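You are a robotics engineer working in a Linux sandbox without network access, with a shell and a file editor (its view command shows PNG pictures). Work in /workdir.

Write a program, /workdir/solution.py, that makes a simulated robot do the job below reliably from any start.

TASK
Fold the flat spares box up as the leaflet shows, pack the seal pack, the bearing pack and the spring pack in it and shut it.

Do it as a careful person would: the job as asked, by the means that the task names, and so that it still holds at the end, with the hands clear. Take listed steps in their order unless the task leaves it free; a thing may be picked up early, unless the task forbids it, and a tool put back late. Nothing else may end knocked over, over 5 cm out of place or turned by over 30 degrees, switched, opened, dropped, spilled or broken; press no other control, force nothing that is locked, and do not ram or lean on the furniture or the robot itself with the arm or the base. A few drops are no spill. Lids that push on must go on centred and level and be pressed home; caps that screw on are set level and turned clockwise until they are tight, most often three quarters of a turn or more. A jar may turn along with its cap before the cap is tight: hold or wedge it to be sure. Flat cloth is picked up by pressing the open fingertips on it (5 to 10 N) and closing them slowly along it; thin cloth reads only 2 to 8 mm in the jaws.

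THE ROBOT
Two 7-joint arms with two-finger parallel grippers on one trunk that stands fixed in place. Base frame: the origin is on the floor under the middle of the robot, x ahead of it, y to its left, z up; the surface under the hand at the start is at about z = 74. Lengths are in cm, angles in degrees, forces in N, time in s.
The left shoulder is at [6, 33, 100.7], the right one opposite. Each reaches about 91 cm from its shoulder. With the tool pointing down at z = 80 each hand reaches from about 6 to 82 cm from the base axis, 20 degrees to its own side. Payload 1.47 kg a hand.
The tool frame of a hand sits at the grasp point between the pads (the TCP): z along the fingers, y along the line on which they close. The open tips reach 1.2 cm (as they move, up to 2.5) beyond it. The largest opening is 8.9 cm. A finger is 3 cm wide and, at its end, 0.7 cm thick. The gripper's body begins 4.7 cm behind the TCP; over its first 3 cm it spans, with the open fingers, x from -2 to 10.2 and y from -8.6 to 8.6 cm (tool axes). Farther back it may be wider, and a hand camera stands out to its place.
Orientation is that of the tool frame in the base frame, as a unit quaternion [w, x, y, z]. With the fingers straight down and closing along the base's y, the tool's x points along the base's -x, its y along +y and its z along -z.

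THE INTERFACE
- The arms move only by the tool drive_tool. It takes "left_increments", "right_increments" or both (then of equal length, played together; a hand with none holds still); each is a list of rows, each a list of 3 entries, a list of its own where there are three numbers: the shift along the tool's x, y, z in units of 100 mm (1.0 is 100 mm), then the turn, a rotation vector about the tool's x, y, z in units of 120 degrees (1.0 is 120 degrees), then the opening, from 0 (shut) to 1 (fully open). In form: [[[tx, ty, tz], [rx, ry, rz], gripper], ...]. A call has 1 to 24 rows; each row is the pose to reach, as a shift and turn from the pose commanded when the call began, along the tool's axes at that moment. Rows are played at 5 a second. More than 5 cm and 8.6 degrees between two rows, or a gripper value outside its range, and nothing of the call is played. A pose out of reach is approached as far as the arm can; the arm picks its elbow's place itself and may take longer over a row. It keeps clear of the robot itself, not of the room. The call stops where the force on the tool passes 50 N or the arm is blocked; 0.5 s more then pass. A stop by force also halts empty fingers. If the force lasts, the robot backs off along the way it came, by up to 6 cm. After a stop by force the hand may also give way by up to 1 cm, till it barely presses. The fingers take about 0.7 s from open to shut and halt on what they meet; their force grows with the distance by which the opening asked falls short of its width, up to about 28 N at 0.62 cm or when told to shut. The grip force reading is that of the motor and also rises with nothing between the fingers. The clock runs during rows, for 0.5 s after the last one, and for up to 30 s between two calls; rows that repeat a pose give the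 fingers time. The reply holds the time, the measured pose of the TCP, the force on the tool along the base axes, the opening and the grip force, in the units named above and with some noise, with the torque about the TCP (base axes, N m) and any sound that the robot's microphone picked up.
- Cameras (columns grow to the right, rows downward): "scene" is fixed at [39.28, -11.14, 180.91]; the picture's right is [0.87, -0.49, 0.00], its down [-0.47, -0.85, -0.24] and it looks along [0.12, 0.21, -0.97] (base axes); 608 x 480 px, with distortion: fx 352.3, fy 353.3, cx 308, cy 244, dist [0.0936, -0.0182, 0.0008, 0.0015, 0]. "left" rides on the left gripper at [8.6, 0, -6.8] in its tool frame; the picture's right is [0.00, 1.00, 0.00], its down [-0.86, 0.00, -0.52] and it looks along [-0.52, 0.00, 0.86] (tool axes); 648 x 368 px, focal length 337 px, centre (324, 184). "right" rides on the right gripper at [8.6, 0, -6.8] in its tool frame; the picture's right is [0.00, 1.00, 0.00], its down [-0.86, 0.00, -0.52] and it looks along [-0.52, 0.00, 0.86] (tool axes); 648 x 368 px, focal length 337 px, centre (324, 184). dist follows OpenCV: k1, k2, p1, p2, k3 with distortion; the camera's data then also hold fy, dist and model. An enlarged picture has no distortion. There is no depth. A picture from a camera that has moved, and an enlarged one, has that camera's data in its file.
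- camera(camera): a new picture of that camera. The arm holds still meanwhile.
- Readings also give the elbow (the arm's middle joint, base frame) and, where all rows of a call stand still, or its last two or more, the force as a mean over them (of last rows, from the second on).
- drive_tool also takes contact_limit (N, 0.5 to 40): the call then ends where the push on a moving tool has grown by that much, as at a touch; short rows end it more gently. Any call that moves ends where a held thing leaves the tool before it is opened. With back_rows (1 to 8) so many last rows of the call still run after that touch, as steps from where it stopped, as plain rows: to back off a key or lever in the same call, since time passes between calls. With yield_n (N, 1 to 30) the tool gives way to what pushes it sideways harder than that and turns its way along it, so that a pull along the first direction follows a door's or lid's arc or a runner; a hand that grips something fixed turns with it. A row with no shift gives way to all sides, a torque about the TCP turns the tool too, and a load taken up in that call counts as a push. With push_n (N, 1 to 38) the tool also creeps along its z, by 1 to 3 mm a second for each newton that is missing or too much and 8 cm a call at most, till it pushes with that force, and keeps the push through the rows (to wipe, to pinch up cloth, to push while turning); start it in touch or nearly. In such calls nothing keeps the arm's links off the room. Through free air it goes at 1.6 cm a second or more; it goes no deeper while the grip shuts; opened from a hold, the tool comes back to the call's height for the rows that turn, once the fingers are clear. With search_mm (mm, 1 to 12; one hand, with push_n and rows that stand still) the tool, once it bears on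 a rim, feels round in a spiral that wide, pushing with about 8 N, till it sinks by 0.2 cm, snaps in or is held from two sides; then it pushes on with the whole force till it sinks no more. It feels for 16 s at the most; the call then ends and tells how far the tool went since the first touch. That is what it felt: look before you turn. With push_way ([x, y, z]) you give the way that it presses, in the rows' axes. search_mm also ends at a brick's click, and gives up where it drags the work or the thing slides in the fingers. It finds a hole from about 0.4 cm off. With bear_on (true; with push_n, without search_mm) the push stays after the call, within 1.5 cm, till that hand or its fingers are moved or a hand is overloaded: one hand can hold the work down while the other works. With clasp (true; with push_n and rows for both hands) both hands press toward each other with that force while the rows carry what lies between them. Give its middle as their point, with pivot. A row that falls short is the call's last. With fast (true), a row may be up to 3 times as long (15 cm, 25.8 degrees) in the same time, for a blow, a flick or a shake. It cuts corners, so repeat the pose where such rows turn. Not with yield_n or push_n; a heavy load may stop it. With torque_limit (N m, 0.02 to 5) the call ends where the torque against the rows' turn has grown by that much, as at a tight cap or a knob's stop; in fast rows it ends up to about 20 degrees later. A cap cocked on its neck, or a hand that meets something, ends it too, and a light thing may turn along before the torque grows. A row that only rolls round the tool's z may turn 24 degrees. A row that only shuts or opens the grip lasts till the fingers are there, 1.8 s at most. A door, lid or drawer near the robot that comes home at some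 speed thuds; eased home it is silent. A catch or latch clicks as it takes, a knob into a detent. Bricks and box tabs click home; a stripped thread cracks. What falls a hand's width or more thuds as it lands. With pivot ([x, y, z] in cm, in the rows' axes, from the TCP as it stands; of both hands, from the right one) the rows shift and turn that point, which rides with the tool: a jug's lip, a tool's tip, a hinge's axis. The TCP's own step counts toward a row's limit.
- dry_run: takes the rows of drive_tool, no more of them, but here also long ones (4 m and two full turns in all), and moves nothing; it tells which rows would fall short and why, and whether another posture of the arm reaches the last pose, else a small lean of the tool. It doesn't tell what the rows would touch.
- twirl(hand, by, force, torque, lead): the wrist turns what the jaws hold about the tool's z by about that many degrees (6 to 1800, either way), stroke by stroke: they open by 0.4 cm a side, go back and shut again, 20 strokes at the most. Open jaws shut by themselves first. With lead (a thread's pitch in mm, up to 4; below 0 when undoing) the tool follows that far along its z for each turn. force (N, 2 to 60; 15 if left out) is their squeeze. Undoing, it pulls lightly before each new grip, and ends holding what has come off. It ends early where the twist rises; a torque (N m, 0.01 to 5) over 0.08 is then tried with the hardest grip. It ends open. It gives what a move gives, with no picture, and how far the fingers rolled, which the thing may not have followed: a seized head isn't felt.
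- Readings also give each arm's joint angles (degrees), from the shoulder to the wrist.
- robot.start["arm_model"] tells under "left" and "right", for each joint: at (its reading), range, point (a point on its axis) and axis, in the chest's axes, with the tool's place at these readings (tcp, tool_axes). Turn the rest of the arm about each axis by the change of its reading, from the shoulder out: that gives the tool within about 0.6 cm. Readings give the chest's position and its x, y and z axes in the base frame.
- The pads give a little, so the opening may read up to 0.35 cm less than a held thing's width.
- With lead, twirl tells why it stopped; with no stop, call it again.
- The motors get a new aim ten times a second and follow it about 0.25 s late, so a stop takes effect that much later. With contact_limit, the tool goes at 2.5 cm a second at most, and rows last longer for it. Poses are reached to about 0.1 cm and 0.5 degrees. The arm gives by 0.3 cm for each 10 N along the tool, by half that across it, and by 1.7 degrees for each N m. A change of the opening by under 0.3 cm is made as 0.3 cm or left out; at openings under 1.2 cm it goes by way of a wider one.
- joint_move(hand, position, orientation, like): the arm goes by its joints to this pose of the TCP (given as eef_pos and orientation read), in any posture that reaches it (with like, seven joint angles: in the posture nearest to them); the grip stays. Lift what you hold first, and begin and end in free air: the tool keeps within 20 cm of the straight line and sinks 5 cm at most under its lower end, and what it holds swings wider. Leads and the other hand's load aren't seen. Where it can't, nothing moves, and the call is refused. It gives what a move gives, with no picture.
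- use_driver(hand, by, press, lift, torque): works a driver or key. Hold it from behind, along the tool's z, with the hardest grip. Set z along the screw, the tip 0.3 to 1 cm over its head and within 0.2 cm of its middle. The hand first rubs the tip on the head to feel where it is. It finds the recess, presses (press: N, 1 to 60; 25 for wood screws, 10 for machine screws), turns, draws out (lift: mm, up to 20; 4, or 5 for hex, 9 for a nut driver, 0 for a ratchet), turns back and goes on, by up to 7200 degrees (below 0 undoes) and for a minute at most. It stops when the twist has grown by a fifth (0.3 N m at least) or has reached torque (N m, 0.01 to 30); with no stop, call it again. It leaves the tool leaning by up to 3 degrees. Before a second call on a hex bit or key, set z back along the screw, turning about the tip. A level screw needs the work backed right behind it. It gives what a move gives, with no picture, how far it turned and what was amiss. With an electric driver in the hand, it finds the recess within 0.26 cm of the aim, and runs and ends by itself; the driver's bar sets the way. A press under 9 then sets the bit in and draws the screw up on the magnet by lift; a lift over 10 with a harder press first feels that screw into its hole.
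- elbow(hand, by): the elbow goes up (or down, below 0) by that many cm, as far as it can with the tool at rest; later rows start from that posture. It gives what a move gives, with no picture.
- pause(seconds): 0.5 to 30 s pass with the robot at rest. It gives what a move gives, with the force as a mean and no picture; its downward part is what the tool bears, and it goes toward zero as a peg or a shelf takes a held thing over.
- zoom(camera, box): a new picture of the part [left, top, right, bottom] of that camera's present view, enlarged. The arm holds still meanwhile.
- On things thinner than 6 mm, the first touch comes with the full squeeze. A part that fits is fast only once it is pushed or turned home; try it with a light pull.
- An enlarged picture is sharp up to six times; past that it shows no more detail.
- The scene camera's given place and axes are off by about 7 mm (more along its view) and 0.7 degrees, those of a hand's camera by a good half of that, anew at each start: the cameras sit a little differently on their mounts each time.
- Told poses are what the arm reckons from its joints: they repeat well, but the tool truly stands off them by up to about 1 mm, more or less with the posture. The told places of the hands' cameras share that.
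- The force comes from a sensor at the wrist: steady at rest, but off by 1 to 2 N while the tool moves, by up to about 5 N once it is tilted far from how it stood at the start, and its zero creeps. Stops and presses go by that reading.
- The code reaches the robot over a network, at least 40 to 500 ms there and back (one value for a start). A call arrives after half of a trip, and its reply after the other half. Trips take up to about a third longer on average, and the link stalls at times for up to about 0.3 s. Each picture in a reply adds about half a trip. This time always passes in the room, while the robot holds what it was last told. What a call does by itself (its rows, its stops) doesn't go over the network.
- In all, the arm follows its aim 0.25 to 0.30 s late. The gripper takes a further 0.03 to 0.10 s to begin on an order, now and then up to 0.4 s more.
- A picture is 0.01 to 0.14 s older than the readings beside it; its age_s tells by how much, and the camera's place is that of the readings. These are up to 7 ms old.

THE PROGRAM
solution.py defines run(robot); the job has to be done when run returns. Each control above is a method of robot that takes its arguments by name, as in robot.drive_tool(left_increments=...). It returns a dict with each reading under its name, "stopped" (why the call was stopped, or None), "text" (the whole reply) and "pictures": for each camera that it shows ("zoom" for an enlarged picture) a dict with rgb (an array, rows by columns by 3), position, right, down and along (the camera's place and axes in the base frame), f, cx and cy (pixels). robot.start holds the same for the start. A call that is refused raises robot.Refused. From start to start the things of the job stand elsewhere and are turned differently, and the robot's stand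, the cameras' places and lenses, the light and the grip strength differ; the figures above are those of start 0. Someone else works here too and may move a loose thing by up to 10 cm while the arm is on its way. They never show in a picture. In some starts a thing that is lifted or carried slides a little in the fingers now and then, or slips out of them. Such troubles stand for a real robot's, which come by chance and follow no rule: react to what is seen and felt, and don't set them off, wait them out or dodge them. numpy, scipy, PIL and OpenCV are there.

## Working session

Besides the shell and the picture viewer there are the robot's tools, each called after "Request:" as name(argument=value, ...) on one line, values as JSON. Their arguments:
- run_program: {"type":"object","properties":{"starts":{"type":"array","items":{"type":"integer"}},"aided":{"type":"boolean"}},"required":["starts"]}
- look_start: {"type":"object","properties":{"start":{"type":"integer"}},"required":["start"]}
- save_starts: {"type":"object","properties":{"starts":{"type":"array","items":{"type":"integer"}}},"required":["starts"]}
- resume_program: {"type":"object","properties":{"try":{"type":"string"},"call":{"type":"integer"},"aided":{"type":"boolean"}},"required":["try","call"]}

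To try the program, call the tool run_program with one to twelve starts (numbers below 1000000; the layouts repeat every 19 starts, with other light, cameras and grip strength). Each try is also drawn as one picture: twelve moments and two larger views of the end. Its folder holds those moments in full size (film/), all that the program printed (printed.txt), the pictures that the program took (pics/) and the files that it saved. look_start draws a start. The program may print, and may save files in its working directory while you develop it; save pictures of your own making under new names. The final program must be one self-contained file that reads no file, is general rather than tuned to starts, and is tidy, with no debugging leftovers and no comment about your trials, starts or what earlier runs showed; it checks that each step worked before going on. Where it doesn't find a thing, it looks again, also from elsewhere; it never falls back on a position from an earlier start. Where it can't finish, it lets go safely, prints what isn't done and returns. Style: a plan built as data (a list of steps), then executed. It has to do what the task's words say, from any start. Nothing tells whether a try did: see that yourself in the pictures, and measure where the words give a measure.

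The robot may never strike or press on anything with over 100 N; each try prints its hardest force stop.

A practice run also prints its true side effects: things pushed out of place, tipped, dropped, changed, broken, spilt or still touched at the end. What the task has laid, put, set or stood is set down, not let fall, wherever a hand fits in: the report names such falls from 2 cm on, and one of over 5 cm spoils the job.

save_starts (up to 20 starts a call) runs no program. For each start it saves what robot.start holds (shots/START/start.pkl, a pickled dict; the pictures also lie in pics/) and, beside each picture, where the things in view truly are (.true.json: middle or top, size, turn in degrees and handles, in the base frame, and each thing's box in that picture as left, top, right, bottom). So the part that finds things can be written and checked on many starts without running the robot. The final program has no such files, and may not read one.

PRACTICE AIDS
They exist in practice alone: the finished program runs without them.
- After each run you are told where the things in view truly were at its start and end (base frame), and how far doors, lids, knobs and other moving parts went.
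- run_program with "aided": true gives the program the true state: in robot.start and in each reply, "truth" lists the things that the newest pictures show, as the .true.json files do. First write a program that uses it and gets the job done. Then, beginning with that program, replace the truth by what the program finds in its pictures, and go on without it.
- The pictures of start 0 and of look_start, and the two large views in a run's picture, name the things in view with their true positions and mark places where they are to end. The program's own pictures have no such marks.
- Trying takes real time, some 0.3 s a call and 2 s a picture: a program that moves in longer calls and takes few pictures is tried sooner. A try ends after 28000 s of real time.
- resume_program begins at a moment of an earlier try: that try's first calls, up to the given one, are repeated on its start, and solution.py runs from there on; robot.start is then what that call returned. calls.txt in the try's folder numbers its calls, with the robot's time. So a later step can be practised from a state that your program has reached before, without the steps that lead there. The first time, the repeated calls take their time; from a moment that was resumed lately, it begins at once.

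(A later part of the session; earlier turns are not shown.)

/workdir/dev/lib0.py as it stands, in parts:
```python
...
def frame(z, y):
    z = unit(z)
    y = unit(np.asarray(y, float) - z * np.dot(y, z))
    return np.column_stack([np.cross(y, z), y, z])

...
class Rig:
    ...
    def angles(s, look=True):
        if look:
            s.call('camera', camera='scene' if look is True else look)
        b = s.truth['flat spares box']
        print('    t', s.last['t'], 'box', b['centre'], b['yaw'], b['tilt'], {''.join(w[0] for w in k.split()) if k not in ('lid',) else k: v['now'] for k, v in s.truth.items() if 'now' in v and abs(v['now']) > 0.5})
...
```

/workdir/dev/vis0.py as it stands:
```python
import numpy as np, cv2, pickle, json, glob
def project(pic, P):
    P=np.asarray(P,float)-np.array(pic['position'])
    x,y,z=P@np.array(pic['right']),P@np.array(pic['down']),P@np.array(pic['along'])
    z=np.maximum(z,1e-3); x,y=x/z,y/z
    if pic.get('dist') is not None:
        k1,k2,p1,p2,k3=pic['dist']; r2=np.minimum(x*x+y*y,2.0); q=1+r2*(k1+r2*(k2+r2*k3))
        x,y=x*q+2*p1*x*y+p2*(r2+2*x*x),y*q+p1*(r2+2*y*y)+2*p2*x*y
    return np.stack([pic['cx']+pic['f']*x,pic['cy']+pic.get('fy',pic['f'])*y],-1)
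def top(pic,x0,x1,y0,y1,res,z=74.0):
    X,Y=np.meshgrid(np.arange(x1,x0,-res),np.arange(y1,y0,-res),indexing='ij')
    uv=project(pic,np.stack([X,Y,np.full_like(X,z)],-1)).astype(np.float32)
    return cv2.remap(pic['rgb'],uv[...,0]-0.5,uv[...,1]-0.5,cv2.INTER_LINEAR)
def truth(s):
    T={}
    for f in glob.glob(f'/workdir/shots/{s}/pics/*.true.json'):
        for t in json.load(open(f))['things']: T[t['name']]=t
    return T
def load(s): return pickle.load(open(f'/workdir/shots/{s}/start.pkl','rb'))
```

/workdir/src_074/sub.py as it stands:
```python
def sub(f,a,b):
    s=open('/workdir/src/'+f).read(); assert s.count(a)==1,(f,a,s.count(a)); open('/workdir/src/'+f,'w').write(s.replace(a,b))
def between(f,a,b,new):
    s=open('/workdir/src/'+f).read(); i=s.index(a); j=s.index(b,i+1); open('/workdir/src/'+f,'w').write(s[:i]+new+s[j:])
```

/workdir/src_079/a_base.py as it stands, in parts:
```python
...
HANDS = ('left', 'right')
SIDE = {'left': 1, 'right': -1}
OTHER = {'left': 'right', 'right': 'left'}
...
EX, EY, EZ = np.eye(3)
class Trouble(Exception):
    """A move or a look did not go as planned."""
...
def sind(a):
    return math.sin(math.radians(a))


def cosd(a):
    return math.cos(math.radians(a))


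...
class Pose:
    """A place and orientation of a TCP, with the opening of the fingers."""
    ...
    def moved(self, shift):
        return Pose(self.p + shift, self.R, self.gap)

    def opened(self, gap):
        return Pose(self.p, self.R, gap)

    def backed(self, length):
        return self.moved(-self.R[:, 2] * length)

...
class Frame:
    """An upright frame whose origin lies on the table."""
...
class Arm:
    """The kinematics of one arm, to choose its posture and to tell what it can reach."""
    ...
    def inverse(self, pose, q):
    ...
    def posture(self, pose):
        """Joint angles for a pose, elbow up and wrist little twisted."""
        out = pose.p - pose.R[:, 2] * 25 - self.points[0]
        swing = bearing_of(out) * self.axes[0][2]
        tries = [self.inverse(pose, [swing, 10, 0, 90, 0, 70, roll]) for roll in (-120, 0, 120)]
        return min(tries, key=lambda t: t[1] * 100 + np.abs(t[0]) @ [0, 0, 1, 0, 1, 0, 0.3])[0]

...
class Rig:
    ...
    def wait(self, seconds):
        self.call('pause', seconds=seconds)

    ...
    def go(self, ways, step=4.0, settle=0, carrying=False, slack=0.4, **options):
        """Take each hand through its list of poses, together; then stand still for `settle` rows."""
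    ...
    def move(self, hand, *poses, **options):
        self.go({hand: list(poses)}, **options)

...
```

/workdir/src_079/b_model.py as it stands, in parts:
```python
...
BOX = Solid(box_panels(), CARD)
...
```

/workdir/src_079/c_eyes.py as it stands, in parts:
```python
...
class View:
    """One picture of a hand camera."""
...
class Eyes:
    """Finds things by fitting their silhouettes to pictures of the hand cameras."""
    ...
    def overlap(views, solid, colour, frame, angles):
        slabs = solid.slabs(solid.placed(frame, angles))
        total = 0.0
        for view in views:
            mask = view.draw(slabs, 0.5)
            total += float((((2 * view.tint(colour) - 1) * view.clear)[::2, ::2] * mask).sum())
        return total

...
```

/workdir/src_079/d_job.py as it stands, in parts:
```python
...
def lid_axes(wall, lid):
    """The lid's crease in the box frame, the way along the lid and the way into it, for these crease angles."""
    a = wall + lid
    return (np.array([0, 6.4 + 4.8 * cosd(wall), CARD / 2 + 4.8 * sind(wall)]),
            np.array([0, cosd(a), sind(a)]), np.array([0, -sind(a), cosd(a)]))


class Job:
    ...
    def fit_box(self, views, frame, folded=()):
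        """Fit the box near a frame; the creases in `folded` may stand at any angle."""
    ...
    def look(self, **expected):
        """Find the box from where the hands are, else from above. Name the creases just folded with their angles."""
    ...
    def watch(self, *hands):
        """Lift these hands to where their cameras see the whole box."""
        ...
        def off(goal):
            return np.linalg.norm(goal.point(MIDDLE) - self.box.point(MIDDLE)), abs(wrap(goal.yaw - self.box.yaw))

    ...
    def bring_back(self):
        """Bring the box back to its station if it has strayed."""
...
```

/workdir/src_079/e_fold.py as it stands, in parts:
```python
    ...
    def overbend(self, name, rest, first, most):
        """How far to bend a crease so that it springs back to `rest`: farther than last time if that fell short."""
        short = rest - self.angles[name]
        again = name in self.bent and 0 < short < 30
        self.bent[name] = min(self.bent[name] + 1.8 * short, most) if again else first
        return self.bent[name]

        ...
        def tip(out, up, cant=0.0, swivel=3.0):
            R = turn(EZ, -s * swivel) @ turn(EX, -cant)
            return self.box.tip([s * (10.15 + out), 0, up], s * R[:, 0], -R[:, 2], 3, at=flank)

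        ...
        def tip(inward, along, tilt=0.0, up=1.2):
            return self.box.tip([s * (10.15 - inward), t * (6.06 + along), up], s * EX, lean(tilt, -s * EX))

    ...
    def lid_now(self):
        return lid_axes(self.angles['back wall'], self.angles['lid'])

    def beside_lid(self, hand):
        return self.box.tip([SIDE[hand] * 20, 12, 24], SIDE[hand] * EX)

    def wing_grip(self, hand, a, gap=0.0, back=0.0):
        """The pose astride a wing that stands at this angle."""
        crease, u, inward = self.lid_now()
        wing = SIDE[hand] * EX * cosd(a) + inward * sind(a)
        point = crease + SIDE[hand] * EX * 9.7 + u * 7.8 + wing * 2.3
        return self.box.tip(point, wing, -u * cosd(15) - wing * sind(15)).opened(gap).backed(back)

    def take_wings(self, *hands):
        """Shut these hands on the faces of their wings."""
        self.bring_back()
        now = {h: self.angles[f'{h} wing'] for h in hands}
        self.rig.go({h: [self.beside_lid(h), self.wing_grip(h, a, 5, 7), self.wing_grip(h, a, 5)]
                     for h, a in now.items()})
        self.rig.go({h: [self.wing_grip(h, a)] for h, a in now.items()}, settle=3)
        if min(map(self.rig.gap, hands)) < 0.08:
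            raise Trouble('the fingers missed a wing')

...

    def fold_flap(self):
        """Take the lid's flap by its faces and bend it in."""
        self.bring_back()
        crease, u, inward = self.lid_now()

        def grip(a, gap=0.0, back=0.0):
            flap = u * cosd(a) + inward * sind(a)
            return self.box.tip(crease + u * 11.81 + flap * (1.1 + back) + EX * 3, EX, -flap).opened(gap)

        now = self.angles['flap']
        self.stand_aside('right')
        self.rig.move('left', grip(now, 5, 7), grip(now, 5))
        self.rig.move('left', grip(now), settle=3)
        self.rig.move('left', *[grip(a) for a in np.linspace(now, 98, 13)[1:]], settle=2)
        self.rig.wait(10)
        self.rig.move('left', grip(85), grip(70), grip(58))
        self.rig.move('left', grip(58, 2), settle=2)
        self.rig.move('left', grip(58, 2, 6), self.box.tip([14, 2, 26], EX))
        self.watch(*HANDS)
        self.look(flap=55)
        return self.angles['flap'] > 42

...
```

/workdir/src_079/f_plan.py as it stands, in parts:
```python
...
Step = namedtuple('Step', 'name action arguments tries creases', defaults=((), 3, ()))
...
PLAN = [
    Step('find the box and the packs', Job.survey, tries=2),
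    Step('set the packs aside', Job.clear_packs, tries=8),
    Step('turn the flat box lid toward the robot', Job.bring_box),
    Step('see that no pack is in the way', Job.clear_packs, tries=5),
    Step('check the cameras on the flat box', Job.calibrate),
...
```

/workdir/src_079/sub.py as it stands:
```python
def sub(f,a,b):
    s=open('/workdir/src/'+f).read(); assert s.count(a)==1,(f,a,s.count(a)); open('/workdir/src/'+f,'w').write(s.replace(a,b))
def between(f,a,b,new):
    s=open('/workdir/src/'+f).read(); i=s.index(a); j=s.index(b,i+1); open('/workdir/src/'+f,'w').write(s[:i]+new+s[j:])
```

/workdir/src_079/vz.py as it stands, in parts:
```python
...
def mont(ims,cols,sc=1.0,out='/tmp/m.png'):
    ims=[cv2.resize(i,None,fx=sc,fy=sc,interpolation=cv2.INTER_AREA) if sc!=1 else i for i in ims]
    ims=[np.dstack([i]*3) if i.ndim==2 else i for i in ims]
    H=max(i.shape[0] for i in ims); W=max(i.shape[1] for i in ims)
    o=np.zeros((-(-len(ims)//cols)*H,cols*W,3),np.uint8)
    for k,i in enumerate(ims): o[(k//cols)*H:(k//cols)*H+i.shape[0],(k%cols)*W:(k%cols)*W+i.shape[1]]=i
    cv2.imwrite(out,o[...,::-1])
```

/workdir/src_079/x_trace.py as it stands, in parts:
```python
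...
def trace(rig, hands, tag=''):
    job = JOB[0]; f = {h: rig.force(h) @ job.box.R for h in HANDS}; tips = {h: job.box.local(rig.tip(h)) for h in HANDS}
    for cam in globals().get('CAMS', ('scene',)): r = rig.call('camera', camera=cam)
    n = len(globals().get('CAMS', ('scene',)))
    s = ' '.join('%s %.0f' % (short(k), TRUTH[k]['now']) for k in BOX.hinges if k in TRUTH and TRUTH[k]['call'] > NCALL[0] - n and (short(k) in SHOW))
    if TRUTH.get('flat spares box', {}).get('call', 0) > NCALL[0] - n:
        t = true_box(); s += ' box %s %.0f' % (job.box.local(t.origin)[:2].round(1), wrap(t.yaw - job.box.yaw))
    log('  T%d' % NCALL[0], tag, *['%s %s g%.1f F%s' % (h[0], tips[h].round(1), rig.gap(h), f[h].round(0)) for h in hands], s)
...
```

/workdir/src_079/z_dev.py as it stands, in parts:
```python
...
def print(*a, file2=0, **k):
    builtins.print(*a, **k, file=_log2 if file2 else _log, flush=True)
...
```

```bash
cd /workdir; ls runs | tail -25; cat runs/079_start202/printed.txt runs/079_start208/printed.txt; ls runs/079_start202/pics | grep png | tail -60 | tr '\n' ' '; cat src/off.py src/vz.py src/x_b.py
```

```text
074_start36
074_start52
075_start27
075_start39
075_start40
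075_start41
075_start43
075_start44
075_start45
075_start48
075_start53
075_start56
076_start43
077_start43
078_start45
079_start200
079_start201
079_start202
079_start203
079_start204
079_start205
079_start206
079_start207
079_start208
079_start209
fold the left wing in: it did not work
fold the right wing in: it did not work
fold the right wing in: it did not work
fold the right wing in: it did not work
The box is folded, packed and shut.
fold the front wall up: the pad lost the edge
fold the right wing in: it did not work
fold the right wing in: it did not work
fold the right wing in: it did not work
fold the right wing in: it did not work
fold the right wing in: it did not work
Not done: fold the right wing in; fold the flap in; pack the seal pack; pack the bearing pack; pack the spring pack; count the packs in the tray; shut the lid
134_left.png 135_right.png 142_left.png 143_right.png 151_left.png 152_right.png 161_left.png 162_right.png 167_left.png 168_right.png 175_left.png 176_right.png 184_left.png 185_right.png 194_left.png 195_right.png 200_left.png 201_right.png 208_left.png 209_right.png 222_left.png 223_right.png 240_left.png 241_right.png 248_left.png 249_right.png 256_left.png 257_right.png 270_left.png 271_right.png 280_left.png 281_right.png 292_left.png 293_right.png 304_left.png 305_right.png 316_left.png 317_right.png 328_left.png 329_right.png 340_left.png 341_right.png 352_left.png 353_right.png 365_left.png 366_right.png 369_left.png 377_left.png 380_left.png 381_right.png 384_right.png 393_right.png 397_left.png 398_right.png 401_right.png 410_right.png 413_left.png 414_right.png 434_left.png 435_right.png import sys; sys.path.insert(0,'/workdir/src')
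for f in ('a_base.py','b_model.py','c_eyes.py'): exec(open('/workdir/src/'+f).read())
from vz import data, mont
import time
np.set_printoptions(precision=2, suppress=True, linewidth=200)
def mkview(d,eyes): return View(d['pic'],d['hand'],{h:Pose(*d['pose'][h]) for h in HANDS},eyes)
def tname(n):
    n=n.replace('flat spares box ','').replace('lid wing','wing').replace('lid flap','flap')
    return n.replace('left','@').replace('right','left').replace('@','right')
def tr(ds):
    T={}
    for d in ds:
        for t in d['truth'] or []: T[tname(t['name'])]=t
    return T
def overlay(v,d,solid,colour,fit):
    im=d['pic']['rgb'].copy(); pl=solid.placed(fit.frame,fit.angles)
    im[(v.clear<0.5)]=im[(v.clear<0.5)]//2+np.uint8([0,0,70])
    keep,n,found=v.edges(solid,pl,colour,4); P=v.project(solid.rim(pl)[0])[keep]
    for p,f in zip(P,found): cv2.circle(im,tuple(np.int32(p*8).tolist()),10,(0,255,0) if abs(f)<1.5 else (255,0,0),-1,shift=3)
    return im
def eyes_at(D,i):
    e=Eyes(None,74.0)
    L=[d['look'] for d in D[:i+1] if 'look' in d] or [d['look'] for d in D if 'look' in d][:1]; e.mount,e.white=L[-1]['mount'],dict(L[-1]['white']); return e
exec(open('/workdir/src/d_job.py').read()+open('/workdir/src/e_fold.py').read()); TABLE=74.0
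def job_at(D,i):
    j=object.__new__(Job); j.eyes=eyes_at(D,i); L=([d['look'] for d in D[:i+1] if 'look' in d] or [d['look'] for d in D if 'look' in d][:1])[-1]
    j.box=L['box'] and Frame(*L['box']); j.angles={**dict.fromkeys(BOX.hinges,0.0),**L['angles']}; j.loose=dict(L['loose']); j.packs={}; j.sides=[30,-55,55]; return j
import numpy as np, cv2, pickle, sys
sys.path.insert(0,'/workdir/dev')
from vis0 import project, top
def data(run):
    D=pickle.load(open(f'/workdir/runs/{run}/data.pkl','rb'))
    for d in D: d['pic']['rgb']=cv2.imdecode(d['png'],1)
    return D
def mont(ims,cols,sc=1.0,out='/tmp/m.png'):
    ims=[cv2.resize(i,None,fx=sc,fy=sc,interpolation=cv2.INTER_AREA) if sc!=1 else i for i in ims]
    ims=[np.dstack([i]*3) if i.ndim==2 else i for i in ims]
    H=max(i.shape[0] for i in ims); W=max(i.shape[1] for i in ims)
    o=np.zeros((-(-len(ims)//cols)*H,cols*W,3),np.uint8)
    for k,i in enumerate(ims): o[(k//cols)*H:(k//cols)*H+i.shape[0],(k%cols)*W:(k%cols)*W+i.shape[1]]=i
    cv2.imwrite(out,o[...,::-1])
def exp(self, _):
    rig = self.rig
    def ang(n):
        rig.call('camera', camera='scene'); 
        if TRUTH.get(n, {}).get('call') != NCALL[0]: rig.call('camera', camera='left'); rig.call('camera', camera='right')
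        return TRUTH[n]['now']
    for hand in ('left',):
        s, name = SIDE[hand], f'{hand} side'
        self.hold(OTHER[hand], -3 * s, 0)
        log('hold', rig.force(OTHER[hand]) @ self.box.R)
        for mode, df, tilt in (('pos', 0, 0), ('pos', 0.06, 0), ('pos', -0.15, 0), (8, 0, 0), (8, 0.06, 0), (8, -0.1, 0), (8, 0, 2), (8, 0, -2), (4, 0, 0), (14, 0, 0)):
            def tip(out, up): return self.box.tip([s * (10.15 + out), 0, up], s * EX, lean(tilt, -s * EX), at=(-1.5, 0, 0))
            rig.move(hand, tip(5.8, 9))
            floor = self.land(hand, tip(5.8, 0)) + df
            F = lambda: (rig.force(hand) @ self.box.R).round(0); P = lambda: self.box.local(rig.tip(hand, (-1.5, 0, 0))).round(2)[::2] - [10.15 * s, 0]
            if mode == 'pos':
                rig.move(hand, tip(5.4, floor), tip(3.5, floor), step=0.5, settle=2); a = F(), P()
                rig.move(hand, *[tip(3.5 * cosd(a), floor + 4.15 * sind(a)) for a in (1.5, 3, 5, 8, 11, 15)], settle=2)
            else:
                rig.move(hand, tip(5.4, floor), tip(4.7, floor), step=0.5)
                way = -s * self.box.R[:, 0]
                rig.press(hand, [rig.cmd[hand]] * 6, mode, way=way); a = F(), P()
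                st = rig.cmd[hand]
                rig.press(hand, [st.moved(EZ * z + way * z * z / 9) for z in (0.15, 0.3, 0.5, 0.7, 0.9, 1.1)], mode, way=way, settle=2)
            log(name, mode, df, tilt, 'floor %.2f' % (floor - df), *a, '->', F(), P(), ang(name))
            rig.move(hand, tip(6, 1.1)); rig.move(hand, tip(3.5, 2.5), tip(3.5, 0.25)); self.watch(hand); self.find_box([self.eyes.view(h) for h in HANDS])
    hand, gap = 'right', 4
    self.hold('left', 0, 4.5, bearing=75)
    log('hold', rig.force('left') @ self.box.R)
    for force, df, tilt in ((7, 0, 6), (7, 0.06, 6), (7, -0.1, 6), (4, 0, 6), (11, 0, 6), (7, 0, 12), (7, 0, 0), (4, 0, 12)):
        def tip(out, up): return self.box.tip([0, -6.43 - out, up], -EX, lean(tilt, EY), gap, at=(0, -gap / 2, 0))
        F = lambda: (rig.force(hand) @ self.box.R).round(0); P = lambda: self.box.local(rig.tip(hand, (0, -gap / 2, 0))).round(2)[1:]
        rig.move(hand, tip(10.9, 9)); floor = self.land(hand, tip(10.8, 0)) + df
        rig.move(hand, tip(10.7, floor), tip(9.9, floor), step=0.5); way = self.box.R[:, 1]
        rig.press(hand, [rig.cmd[hand]] * 6, force, way=way); a = F(), P()
        st = rig.cmd[hand]
        rig.press(hand, [st.moved(EZ * z + way * z * z / 15) for z in (0.2, 0.4, 0.6, 0.9, 1.2)], force, way=way, settle=2)
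        log('front', force, df, tilt, 'floor %.2f' % (floor - df), *a, '->', F(), P(), ang('front wall'), TRUTH['wall top']['now'], TRUTH['inner wall']['now'])
        rig.move(hand, tip(11, 1.2), tip(11, 3)); rig.move(hand, tip(8, 3), tip(8, 0.3)); self.watch(hand); self.find_box([self.eyes.view(h) for h in HANDS])
    raise SystemExit
PLAN[4] = Step(PLAN[4].name, exp, (0,), 1)
```

```bash
cd /workdir/src && cat > /tmp/ed.py <<'EOF'
import sys; sys.path.insert(0,'/workdir/src')
from sub import sub, between
f='/workdir/src/e_fold.py'
s=open(f).read()
a=s.index('    def take_wings(self, *hands):'); b=s.index('    def fold_flap(self):')
new='''    def draw_off(self, *hands):
        """Open the fingers a little and draw these hands back off the card."""
        self.rig.go({h: [self.rig.cmd[h].opened(2)] for h in hands}, settle=2)
        self.rig.go({h: [self.rig.cmd[h].backed(10)] for h in hands})
        self.watch(*HANDS)

    def roll_wings(self):
        """Take both wings by their faces and roll them up."""
        self.bring_back()
        now = {h: self.angles[f'{h} wing'] for h in HANDS}
        self.rig.go({h: [self.beside_lid(h), self.wing_grip(h, a, 5, 7), self.wing_grip(h, a, 5)]
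                     for h, a in now.items()})
        self.rig.go({h: [self.wing_grip(h, a)] for h, a in now.items()}, settle=3)
        if min(map(self.rig.gap, HANDS)) < 0.08:
            raise Trouble('the fingers missed a wing')
        self.rig.go({h: [self.wing_grip(h, a) for a in np.linspace(now[h], 88, 12)[1:]] for h in HANDS}, settle=8)
        self.rig.go({h: [self.wing_grip(h, a) for a in (80, 72, 64, 56, 48)] for h in HANDS})
        self.draw_off(*HANDS)
        self.look(left_wing=46, right_wing=46)
        return all(self.angles[f'{h} wing'] > 33 for h in HANDS)

    def take_lid(self, hand):
        """Reach over the flap and shut a hand on the faces of the lid; the other hand waits beside it."""
        self.bring_back()
        crease, u, _ = self.lid_now()
        grip = self.box.tip(crease + u * 10, SIDE[hand] * EX, -u, 5)
        self.rig.go({hand: [grip.backed(9)], OTHER[hand]: [self.beside_lid(OTHER[hand])]})
        self.rig.move(hand, grip, step=2)
        self.rig.move(hand, grip.opened(0), settle=3)
        if self.rig.gap(hand) < 0.08:
            raise Trouble('the fingers missed the lid')

    def wing_pinch(self, hand, a, clear=0.0, radius=2.4):
        """The pose with one finger behind the lid and the tip of the other on a wing that stands at this angle."""
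        crease, u, inward = self.lid_now()
        out, radius = SIDE[hand] * EX, np.interp(a, [55, 95], [radius, 3])
        z, x = -u * cosd(35) - out * sind(35), out * cosd(35) - u * sind(35)
        depth = radius * sind(a) - 0.14 * cosd(a)
        gap = depth + 0.14 + clear
        point = crease + u * 8 + out * (9.7 + radius * cosd(a) + 0.14 * sind(a)) + inward * (depth - gap / 2)
        return self.box.tip(point + x * 1.5, x, z, gap)

    def pinch_wing(self, hand):
        """Squeeze a wing nearly flat against the lid, so that it springs back to a right angle."""
        name = f'{hand} wing'
        self.take_lid(OTHER[hand])
        over = self.overbend(name, 95, 159, 168)
        now = min(self.angles[name], 60)
        start = self.wing_pinch(hand, now, 1).moved(self.box.R[:, 0] * SIDE[hand] * 2.4)
        self.rig.move(hand, start.backed(4), start)
        self.rig.move(hand, *[self.wing_pinch(hand, a, np.interp(a, [90, 110], [0.5, 0]))
                              for a in (*np.linspace(now, 145, 11), over)], step=0.9, settle=3)
        self.rig.wait(10)
        self.rig.move(hand, *[self.wing_pinch(hand, a, 0.6 * (a < 100)) for a in (140, 125, 110, 95, 80, 65)], start,
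                      start.backed(6), self.beside_lid(hand))
        self.draw_off(OTHER[hand])
        self.look(**{name: 95})
        return self.angles[name] > 88

'''
open(f,'w').write(s[:a]+new+s[b:])
EOF
python3 /tmp/ed.py
cat > x_a.py <<'EOF'
TRACE, CHUNK, SHOW, CAMS, BELOW, LAST = ('NONE',), 4, ('lw', 'rw', 'lid', 'bw', 'f'), ('scene',), 30, 'right wing in'
def probe(self):
    rig = self.rig
    for hand in HANDS:
        name = f'{hand} wing'
        self.take_lid(OTHER[hand]); trace(rig, HANDS, 'held')
        log(rig.last[OTHER[hand] + '_joint angles'])
        now = self.angles[name]
        for radius in (1.6, 2.0, 2.4, 2.8, 3.2):
            start = self.wing_pinch(hand, now, 1, radius).moved(self.box.R[:, 0] * SIDE[hand] * 2.9)
            rig.move(hand, start.backed(4), start)
            try:
                rig.move(hand, *[self.wing_pinch(hand, a, 0.5, radius) for a in np.linspace(now, 70, 4)], step=0.9, settle=2)
            except Trouble as e: log(e)
            trace(rig, HANDS, 'r%.1f' % radius)
            rig.move(hand, start)
        rig.move(hand, start.backed(6), self.beside_lid(hand))
        self.draw_off(OTHER[hand]); self.look(**{name: 46})
    TRACE_ON()
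    return True
def TRACE_ON(): globals()['TRACE'] = ('wing in',)
i = [s.name for s in PLAN].index('fold the left wing in')
PLAN.insert(i, Step('probe', probe, (), 1)); RENAME = 'probe'
EOF
./mk 075_start43 "left wing in" x_a.py x_trace.py
```

```text
fold the left wing in call 248
```

Request:
resume_program(try="075_start43", call=248, aided=true)

```text
start 43: the program ran to its end; ended at 679 s after 120 calls; force stops 0; side effects: none; picture: runs/080_start43/film.png
truly, at the start (base frame, cm): flat spares box middle [57.4, -5.0, 74.1], turned 124.0 degrees; seal pack middle [46.1, 15.2, 74.9], turned -5.0 degrees; flat spares box inside top [57.3, -5.1, 74.3], turned 124.0 degrees; bearing pack middle [60.8, -35.2, 74.9], turned -108.0 degrees; spring pack middle [73.5, -37.0, 74.9], turned 8.0 degrees; flat spares box right side middle [50.3, 5.4, 74.1], turned to 0.0 degrees (shut 90.0, open 0.0); flat spares box right back ear middle [43.1, 0.4, 74.1], turned to 0.0 degrees (shut 90.0, open 0.0); flat spares box right front ear middle [57.8, 10.5, 74.1], turned to -0.0 degrees (shut 90.0, open 0.0); flat spares box right lid wing middle [36.6, -5.4, 74.1], turned to 0.0 degrees (shut 90.0, open 0.0); flat spares box back wall middle [50.2, -10.0, 74.1], turned to -0.0 degrees (shut 90.0, open 0.0); flat spares box left lid wing middle [49.6, -24.3, 74.1], turned to 0.0 degrees (shut 90.0, open 0.0); flat spares box front wall middle [64.7, 0.0, 74.1], turned to -0.0 degrees (shut 90.0, open 0.0); flat spares box lid middle [43.3, -14.7, 74.1], turned to -0.0 degrees (shut 90.0, open 0.0); flat spares box left back ear middle [57.3, -20.3, 74.1], turned to 0.0 degrees (shut 90.0, open 0.0); flat spares box wall top middle [67.0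, 1.6, 74.1], turned to -0.0 degrees (shut 90.0, open 0.0); flat spares box lid flap middle [36.9, -19.1, 74.1], turned to 0.0 degrees (shut 90.0, open 0.0)
truly, at the end (base frame, cm): flat spares box middle [53.6, -6.2, 74.1], turned 90.0 degrees; seal pack middle [46.1, 15.2, 74.9], turned -5.0 degrees; flat spares box inside top [53.4, -6.2, 74.3], turned 90.0 degrees; bearing pack middle [60.8, -35.2, 74.9], turned -108.0 degrees; spring pack middle [73.5, -37.0, 74.9], turned 8.0 degrees; flat spares box right lid wing middle [42.2, 3.5, 83.7], turned to 92.8 degrees (shut 90.0, open 0.0); flat spares box left lid wing middle [42.0, -15.7, 83.7], turned to 92.7 degrees (shut 90.0, open 0.0); flat spares box lid flap middle [36.7, -6.1, 89.3], turned to 0.1 degrees (shut 90.0, open 0.0); flat spares box lid middle [40.7, -6.1, 82.6], turned to 15.5 degrees (shut 90.0, open 0.0); flat spares box left side middle [53.5, -16.3, 76.6], turned to 90.5 degrees (shut 90.0, open 0.0); flat spares box right side middle [53.7, 3.9, 76.6], turned to 90.1 degrees (shut 90.0, open 0.0); flat spares box right back ear middle [47.8, 1.3, 76.5], turned to 93.7 degrees (shut 90.0, open 0.0); flat spares box left back ear middle [47.6, -13.6, 76.5], turned to 93.6 degrees (shut 90.0, open 0.0); flat spares box wall top middle [59.7, -6.3, 79.0], turned to 80.7 degrees (shut 90.0, open 0.0); flat spares box back wall middle [45.5, -6.2, 75.8], turned to 44.0 degrees (shut 90.0, open 0.0); flat spares box inner wall middle [59.3, -6.3, 76.7], turned to 98.3 degrees (shut 90.0, open 0.0)
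truly, parts that move: flat spares box right side turns from 90 (shut) to 0 (open) degrees: 0 at the start, 0 to 90.1 on the way, 90.1 at the end; flat spares box right back ear turns from 90 (shut) to 0 (open) degrees: 0 at the start, 0 to 93.8 on the way, 93.7 at the end; flat spares box right front ear turns from 90 (shut) to 0 (open) degrees: -0 at the start, -0 to -0 on the way, -0 at the end; flat spares box right lid wing turns from 90 (shut) to 0 (open) degrees: 0 at the start, 0 to 155.4 on the way, 92.8 at the end; flat spares box back wall turns from 90 (shut) to 0 (open) degrees: -0 at the start, -0 to 44.7 on the way, 44 at the end; flat spares box left lid wing turns from 90 (shut) to 0 (open) degrees: 0 at the start, 0 to 155.3 on the way, 92.7 at the end; flat spares box front wall turns from 90 (shut) to 0 (open) degrees: -0 at the start, -0 to -0 on the way, -0 at the end; flat spares box lid turns from 90 (shut) to 0 (open) degrees: -0 at the start, -0 to 16.8 on the way, 15.5 at the end
```

```bash
cd /workdir; cat runs/080_start43/log.txt | cut -c1-220
```

```text
[248] t=517 probe
  T252 held l [20. 12. 24.] g0.0 F[-1. -0.  1.] r [ 0.  14.9 12. ] g0.3 F[-0.  0.  0.] bw 43 lid 17 f 0 lw 46 rw 47 box [0.1 0. ] -0
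[29.2, -13.0, 16.4, 152.5, -45.3, 25.2, 175.4]
  T255 r1.6 l [11.7 12.9 10. ] g2.5 F[ 2.  1. -1.] r [-0.1 14.8 12.1] g0.3 F[-2. -1.  1.] bw 43 lid 16 f 0 lw 69 rw 47 box [-0.2 -0.2] -1
  T259 r2.0 l [11.9 12.8 10. ] g2.8 F[ 1.  1. -1.] r [-0.  14.8 12.1] g0.3 F[-2. -1.  1.] bw 43 lid 16 f 0 lw 70 rw 47 box [-0.1 -0.1] -1
  T263 r2.4 l [11.9 12.7 10.1] g3.0 F[ 1.  1. -1.] r [-0.1 14.8 12.1] g0.3 F[-2. -1.  1.] bw 43 lid 16 f 0 lw 72 rw 47 box [-0.1 -0.1] -1
  T267 r2.8 l [12.  12.6 10.2] g3.2 F[ 1.  1. -0.] r [-0.  14.8 12. ] g0.3 F[-2. -1.  1.] bw 43 lid 16 f 0 lw 72 rw 47 box [-0.1 -0.1] -1
  T271 r3.2 l [12.1 12.5 10.3] g3.5 F[ 1. -0.  0.] r [-0.  14.9 12. ] g0.3 F[-2.  0.  1.] bw 43 lid 16 f 0 lw 73 rw 47 box [-0.1  0. ] -0
  [278] look 0.97/404 at 53.5 -6.3 89 err -0.13 0.07 -0.0 | wt 81(+0) iw 98(-0) bw 43(+1) lid 16(-1) ls 90(-1) lw 46(-0) lbe 94(+2) rs 90(-1) rw 47(-1) rbe 94(+1)
  T282 held l [-0.1 14.8 12.1] g0.3 F[-0. -0.  1.] r [-20.  12.  24.] g0.0 F[-1. -0.  0.] bw 44 lid 16 f 0 lw 46 rw 47 box [ 0.2 -0.1] 0
[-49.1, -17.2, 105.7, 133.6, -20.1, 26.9, 166.1]
  T285 r1.6 l [-0.1 14.7 12.2] g0.3 F[ 1. -2.  1.] r [-11.9  12.9  10. ] g2.5 F[-2.  2.  1.] bw 44 lid 15 f 0 lw 46 rw 63 box [ 0.3 -0.2] 1
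  T289 r2.0 l [-0.1 14.7 12.2] g0.3 F[ 1. -2.  2.] r [-11.9  12.8  10. ] g2.8 F[-2.  2.  1.] bw 45 lid 15 f 0 lw 46 rw 66 box [ 0.3 -0.2] 1
  T293 r2.4 l [-0.  14.7 12.1] g0.3 F[ 1. -2.  1.] r [-12.   12.7  10.1] g3.0 F[-2.  1.  1.] bw 45 lid 15 f 0 lw 46 rw 66 box [ 0.3 -0.2] 1
  T297 r2.8 l [-0.  14.7 12.1] g0.3 F[ 1. -1.  1.] r [-12.1  12.5  10.2] g3.3 F[-3.  1.  2.] bw 45 lid 15 f 0 lw 46 rw 68 box [ 0.3 -0.1] 1
  T301 r3.2 l [-0.  14.8 12.1] g0.3 F[ 1. -0.  1.] r [-12.2  12.5  10.2] g3.5 F[-3. -0.  2.] bw 45 lid 15 f 0 lw 46 rw 68 box [ 0.3 -0.1] 1
  [309] look 0.97/391 at 53.6 -6.3 90 err -0.19 0.04 -0.3 | rw 47(-1)
[309] t=602 fold the left wing in
  T311  r [-0.1 19.5 20. ] g5.0 F[-0.  0.  0.] l [20. 12. 24.] g0.0 F[-1. -0.  1.] bw 44 lid 15 f 0 lw 46 rw 47 box [ 0.2 -0. ] 0
  T313  r [ 0.  15.  12.2] g5.0 F[-0.  1.  0.] bw 44 lid 15 f 0 lw 46 rw 47 box [ 0.2 -0. ] 0
  T315  r [-0.  14.9 12.1] g0.3 F[-0.  1.  0.] bw 44 lid 16 f 0 lw 46 rw 47 box [0.2 0.1] 0
  T317  l [15.1 13.2  9.7] g2.7 F[-0. -0.  1.] bw 44 lid 16 f 0 lw 46 rw 47 box [0.2 0.1] 0
  T319  l [11.8 12.6 10.2] g3.2 F[ 2.  1. -1.] bw 44 lid 16 f 0 lw 75 rw 47 box [-0. -0.] -1
  T321  l [10.  12.3 10.4] g2.9 F[ 4.  1. -0.] bw 44 lid 16 f 0 lw 109 rw 47 box [-0.3 -0. ] -1
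  T323  l [ 8.3 13.  10. ] g1.5 F[ 4.  0. -0.] bw 43 lid 17 f 0 lw 155 rw 47 box [-0.2 -0. ] -1
  T326  l [10.8 12.4 10.4] g3.8 F[ 0. -0.  1.] bw 44 lid 16 f 0 lw 98 rw 47 box [0.2 0.1] -0
  T328  l [18.6 15.7 14.1] g2.6 F[-0. -0.  0.] bw 44 lid 16 f 0 lw 93 rw 47 box [ 0.2 -0. ] -0
  T330  l [20.1 12.  24. ] g0.0 F[-0. -1.  0.] bw 44 lid 16 f 0 lw 93 rw 47 box [ 0.2 -0. ] -0
  T332  r [-0.  14.8 12. ] g2.0 F[-1.  1.  0.] bw 44 lid 16 f 0 lw 93 rw 47 box [ 0.1 -0. ] -0
  T334  r [ 0.  19.9 20.6] g2.0 F[-0.  1.  0.] bw 44 lid 16 f 0 lw 93 rw 47 box [ 0.1 -0. ] -0
  T336  l [14.   5.1 30. ] g8.9 F[-0. -0.  0.] r [-14.    5.1  30. ] g8.8 F[-1. -0. -0.] bw 44 lid 16 f 0 lw 93 rw 47 box [ 0.1 -0. ] -0
  [338] look 0.97/416 at 53.6 -6.3 90 err -0.10 0.04 0.2 | lw 93(+2)
[338] t=640 fold the right wing in
  T340  l [ 0.  19.4 19.9] g5.0 F[-0. -1.  1.] r [-20.   12.1  24. ] g0.0 F[-1. -1. -0.] bw 44 lid 16 f 0 lw 93 rw 47 box [ 0.1 -0. ] -0
  T342  l [ 0.  14.9 12.2] g5.0 F[-0. -0.  1.] bw 44 lid 16 f 0 lw 93 rw 47 box [ 0.1 -0. ] -0
  T344  l [ 0.  14.8 12.1] g0.3 F[-0. -0.  1.] bw 44 lid 16 f 0 lw 93 rw 47 box [ 0.1 -0. ] -0
  T346  r [-15.1  13.3   9.8] g2.8 F[-1.  0.  2.] bw 44 lid 15 f 0 lw 93 rw 47 box [ 0.1 -0. ] -0
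  T348  r [-11.8  12.7  10.1] g3.2 F[-2.  1.  0.] bw 44 lid 15 f 0 lw 93 rw 72 box [ 0.2 -0.1] 0
  T350  r [-9.9 12.3 10.4] g2.9 F[-4.  1.  1.] bw 44 lid 15 f 0 lw 93 rw 108 box [ 0.4 -0.1] 0
  T352  r [-8.3 12.9 10. ] g1.3 F[-5.  0.  1.] bw 43 lid 16 f 0 lw 93 rw 154 box [ 0.5 -0.1] 0
  T355  r [-10.8  12.6  10.2] g3.8 F[-1.  0.  1.] bw 43 lid 16 f 0 lw 93 rw 93 box [ 0.1 -0. ] -0
  T357  r [-18.5  15.8  14.1] g2.7 F[-1.  1.  2.] bw 44 lid 16 f 0 lw 93 rw 93 box [ 0.1 -0. ] -0
  T359  r [-19.9  12.1  24. ] g0.0 F[-1.  0. -0.] bw 44 lid 16 f 0 lw 93 rw 93 box [ 0.1 -0. ] -0
  T361  l [-0.  14.8 12. ] g2.0 F[-0. -0.  1.] bw 44 lid 16 f 0 lw 93 rw 93 box [ 0.1 -0. ] -0
  T363  l [ 0.1 19.9 20.7] g2.0 F[-0. -1.  1.] bw 44 lid 16 f 0 lw 93 rw 93 box [ 0.1 -0. ] -0
  T365  l [14.   5.2 30. ] g8.9 F[-0. -1.  1.] r [-14.    5.   29.9] g8.9 F[-1. -0.  0.] bw 44 lid 16 f 0 lw 93 rw 93 box [ 0.1 -0. ] -0
  [368] look 0.98/450 at 53.6 -6.4 90 err -0.19 0.00 0.1 | rw 93(+1)
```

```bash
cd /workdir/src && cat > /tmp/t.py <<'EOF'
exec(open('/workdir/src/off.py').read())
import pickle
S=pickle.load(open('/workdir/runs/075_start43/states.pkl','rb')); st=pickle.loads(S['fold the left wing in'])
arms={h:Arm(st['model'][0][h],np.array(st['model'][1])) for h in HANDS}
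print(arms['left'].limits.tolist(), arms['right'].limits.tolist())
box=Frame(53.5,-6,74,90)
crease,u,inward=lid_axes(44,17)
for hand in HANDS:
    s=SIDE[hand]
    for lean_ in (0,10,20,30):
        z=-u*cosd(lean_)-s*EX*sind(lean_)
        g=box.tip(crease+u*10,s*EX,z,5)
        print(hand,lean_,*[np.int32(arms[hand].posture(p)) for p in (g,g.backed(9))], [round(arms[hand].inverse(p,arms[hand].posture(p))[1],2) for p in (g,g.backed(9))])
EOF
./py /tmp/t.py; grep "^J" ../runs/080_start43/log2.txt | cut -c1-330; for r in ../runs/075_start*; do grep -A3 "wings up" $r/log.txt | grep -o "at [0-9.]* -[0-9.]* [0-9]*" | head -1; done
```

```text
[[-175.0, 175.0], [-116.0, 118.0], [-175.0, 175.0], [-3.0, 181.0], [-175.0, 175.0], [-95.0, 178.0], [-175.0, 175.0]] [[-175.0, 175.0], [-116.0, 118.0], [-175.0, 175.0], [-3.0, 181.0], [-175.0, 175.0], [-95.0, 178.0], [-175.0, 175.0]]
left 0 [  57    5    0  130  -44   35 -173] [ 61  -6   2 130 -35  48 173] [np.float64(1.37), np.float64(1.14)]
left 10 [  52    1    0  138  -50   20 -173] [ 54 -14   3 142 -34  32 171] [np.float64(0.92), np.float64(0.0)]
left 20 [  45    1   -1  142  -64    4 -167] [ 44 -20   7 153 -24  14 159] [np.float64(0.0), np.float64(0.0)]
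left 30 [ 50   2   0 153   0 -16 132] [ 49 -22   0 162   0   0 131] [np.float64(0.0), np.float64(0.0)]
right 0 [ 39 -12   5 151 -45  26 173] [ 48 -27   5 151 -30  43 164] [np.float64(0.44), np.float64(0.0)]
right 10 [ 28 -15   9 158 -41  10 165] [ 40 -37   6 161 -18  29 148] [np.float64(0.0), np.float64(0.0)]
right 20 [ 31 -15   7 165  -4  -5 129] [ 38 -43   1 169  -2  19 127] [np.float64(0.0), np.float64(0.0)]
right 30 [ 75 -16 -44 169 -10 -15 120] [ 43 -47  -8 175  16  12 102] [np.float64(0.01), np.float64(0.0)]
J probe (array([ 27.,   2.,   4., 100.,  -0.,  77., 121.]), array([ 31.,   3.,  -0., 100.,   0.,  78., 121.])) (array([ 43.,  -7., -24., 110.,  -3.,  77., 109.]), array([ 17.,  -7.,   0., 110.,   0.,  77., 107.]))
J fold the left wing in (array([ 21.,   3.,  10.,  99.,  -1.,  78., 121.]), array([ 31.,   3.,  -0.,  99.,   0.,  78., 121.])) (array([ 34.,  -7., -16., 110.,  -2.,  77., 109.]), array([ 16.,  -7.,   0., 110.,   0.,  77., 107.]))
J fold the right wing in (array([ 10.,   3.,  21., 100.,  -1.,  78., 121.]), array([ 31.,   3.,  -0.,  99.,   0.,  78., 121.])) (array([ 32.,  -7., -14., 110.,  -2.,  77., 108.]), array([ 16.,  -7.,   0., 110.,   0.,  77., 107.]))
at 53.4 -5.8 91
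at 53.5 -6.1 90
at 53.3 -6.0 91
at 53.7 -6.2 89
at 53.5 -6.2 90
at 53.4 -6.0 90
at 53.5 -6.1 90
at 53.6 -5.9 90
at 53.4 -5.9 91
at 53.6 -6.1 90
```

```bash
cd /workdir/src && cat ../runs/079_start202/pics/353_right.json; cat > /tmp/t.py <<'EOF'
import cv2
from vz import mont
R='/workdir/runs/079_start202/pics/'
ims=[cv2.imread(R+n+'.png')[...,::-1] for n in ('317_right','329_right','341_right','353_right','352_left','435_right')]
mont(ims,2)
EOF
./py /tmp/t.py
```

```text
{"position": [48.46, -28.35, 111.95], "right": [-1.0, 0.0004, 0.0021], "down": [0.0015, 0.8587, 0.5125], "along": [-0.0016, 0.5125, -0.8587], "f": 337.4, "cx": 324.0, "cy": 184.0, "age_s": 0.117}
```

View /tmp/m.png

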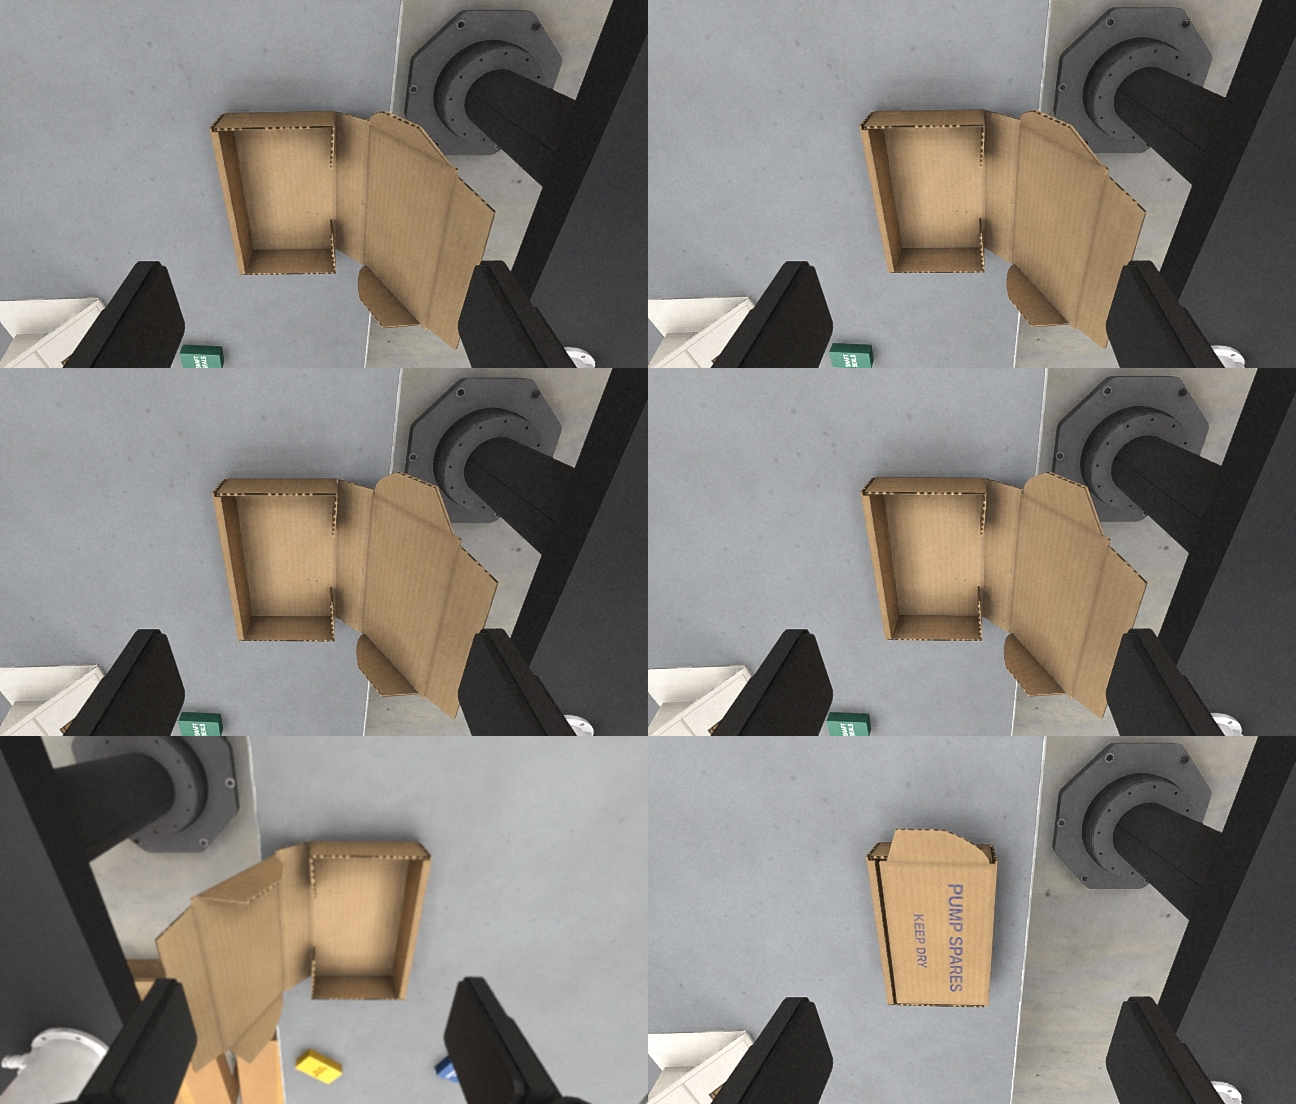

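```bash
cd /workdir/src && cat > pv.py <<'EOF'
exec(open('/workdir/src/off.py').read())
import json,glob,os
CAM=np.array([[0,1,0],[-0.857,0,-0.515],[-0.515,0,0.857]])
def pic(path):
    p=json.load(open(path[:-4]+'.json')); p['rgb']=cv2.imread(path)[...,::-1].copy()
    R=np.array([p['right'],p['down'],p['along']]).T@CAM
    return p,Pose(np.array(p['position'])-R@[8.6,0,-6.8],R,8.9)
def pair(run,n,eyes):
    P={'left':pic(f'/workdir/runs/{run}/pics/{n:03d}_left.png'),'right':pic(f'/workdir/runs/{run}/pics/{n+1:03d}_right.png')}
    hands={h:P[h][1] for h in HANDS}
    vs=[View(P[h][0],h,hands,eyes) for h in HANDS]
    for v,h in zip(vs,HANDS): v.rgb=P[h][0]['rgb']
    return vs
def pairs(run):
    fs=sorted(os.path.basename(f) for f in glob.glob(f'/workdir/runs/{run}/pics/*.png'))
    return [int(f[:3]) for f in fs if f.endswith('left.png') and f'{int(f[:3])+1:03d}_right.png' in fs]
TRAY={**dict.fromkeys(BOX.hinges,0.0),'front wall':89.5,'wall top':81,'inner wall':98,'back wall':44,'lid':17,**{f'{h} {p}':a for h in HANDS for p,a in (('side',89.5),('front ear',89.5),('back ear',94))}}
def tray_job(eyes,**a):
    j=object.__new__(Job); j.eyes=eyes; j.box=Frame(53.5,-6,74,90); j.angles={**TRAY,**{k.replace('_',' '):v for k,v in a.items()}}
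    j.loose={n:6.0 for n in ('back wall','lid','left wing','right wing')}; return j
EOF
cat > /tmp/t.py <<'EOF'
exec(open('/workdir/src/pv.py').read())
for run,ns in (('079_start202',(316,328,340,352)),('079_start208',pairs('079_start208')[-6:])):
  e=Eyes(None,74.0)
  for n in ns:
    j=tray_job(e,left_wing=93,right_wing=95); vs=pair(run,n,e)
    ce=Eyes.cut_edge
    got=[]
    def spy(views,frame,angles,name):
        r=ce(views,frame,angles,name); got.append((name,round(angles[name]),r)); return r
    e.cut_edge=spy
    f=j.fit_box(vs,j.box,['right wing']); print(run,n,'%.2f'%f.share,f.frame.origin,{k:round(f.angles[k]) for k in j.loose},got)
    print('   ',[int(e.overlap(vs,BOX,'card',f.frame,{**f.angles,'right wing':a})-e.overlap(vs,BOX,'card',f.frame,{**f.angles,'right wing':95})) for a in range(0,125,10)])
EOF
./py /tmp/t.py
```

```text
079_start202 316 0.87 [53.26 -5.37 74.  ] {'back wall': 44, 'lid': 18, 'left wing': 93, 'right wing': 40} [('left wing', 93, None), ('right wing', 40, None)]
    [-37, 94, 251, 387, 339, 171, 59, 40, 23, 9, -14, -49, -105]
079_start202 328 0.83 [53.16 -5.39 74.  ] {'back wall': 45, 'lid': 17, 'left wing': 93, 'right wing': 40} [('left wing', 93, None), ('right wing', 40, None)]
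    [-2, 140, 288, 410, 336, 190, 63, 41, 23, 8, -3, -44, -95]
079_start202 340 0.87 [53.04 -5.42 74.  ] {'back wall': 45, 'lid': 17, 'left wing': 93, 'right wing': 20} [('left wing', 93, None), ('right wing', 20, None)]
    [508, 651, 600, 506, 350, 197, 70, 43, 24, 5, -7, -21, -48]
079_start202 352 0.88 [52.9  -5.54 74.  ] {'back wall': 45, 'lid': 17, 'left wing': 93, 'right wing': 100} [('left wing', 93, None), ('right wing', 20, 100.0)]
    [504, 631, 618, 506, 366, 209, 69, 54, 33, 10, -12, -24, -49]
079_start208 343 0.96 [53.63 -6.08 74.  ] {'back wall': 46, 'lid': 15, 'left wing': 97, 'right wing': 44} [('left wing', 93, 97.0), ('right wing', 45, 44.0)]
    [-371, -245, -100, 42, 188, 155, 26, 26, 22, 13, -13, -69, -137]
079_start208 355 0.95 [53.53 -6.11 74.  ] {'back wall': 46, 'lid': 15, 'left wing': 97, 'right wing': 35} [('left wing', 93, 97.0), ('right wing', 35, None)]
    [-83, 56, 197, 332, 278, 134, 1, -1, -8, 1, -12, -47, -98]
079_start208 367 0.95 [53.37 -6.22 74.  ] {'back wall': 47, 'lid': 14, 'left wing': 96, 'right wing': 30} [('left wing', 93, 96.0), ('right wing', 30, None)]
    [-27, 99, 247, 364, 285, 135, -6, -16, -12, -8, -4, -46, -96]
079_start208 378 0.95 [53.27 -6.22 74.  ] {'back wall': 46, 'lid': 15, 'left wing': 96, 'right wing': 30} [('left wing', 93, 96.0), ('right wing', 30, None)]
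    [73, 206, 342, 424, 303, 151, 14, -2, -17, -3, -3, -30, -78]
079_start208 390 0.96 [53.25 -6.19 74.  ] {'back wall': 46, 'lid': 15, 'left wing': 96, 'right wing': 30} [('left wing', 93, 96.0), ('right wing', 30, None)]
    [61, 195, 340, 421, 321, 153, -3, -22, -19, -4, -7, -33, -81]
079_start208 403 0.96 [53.22 -6.16 74.  ] {'back wall': 46, 'lid': 15, 'left wing': 97, 'right wing': 30} [('left wing', 93, 97.0), ('right wing', 30, None)]
    [88, 215, 352, 440, 328, 170, 14, -7, -2, -7, 3, -19, -66]
```

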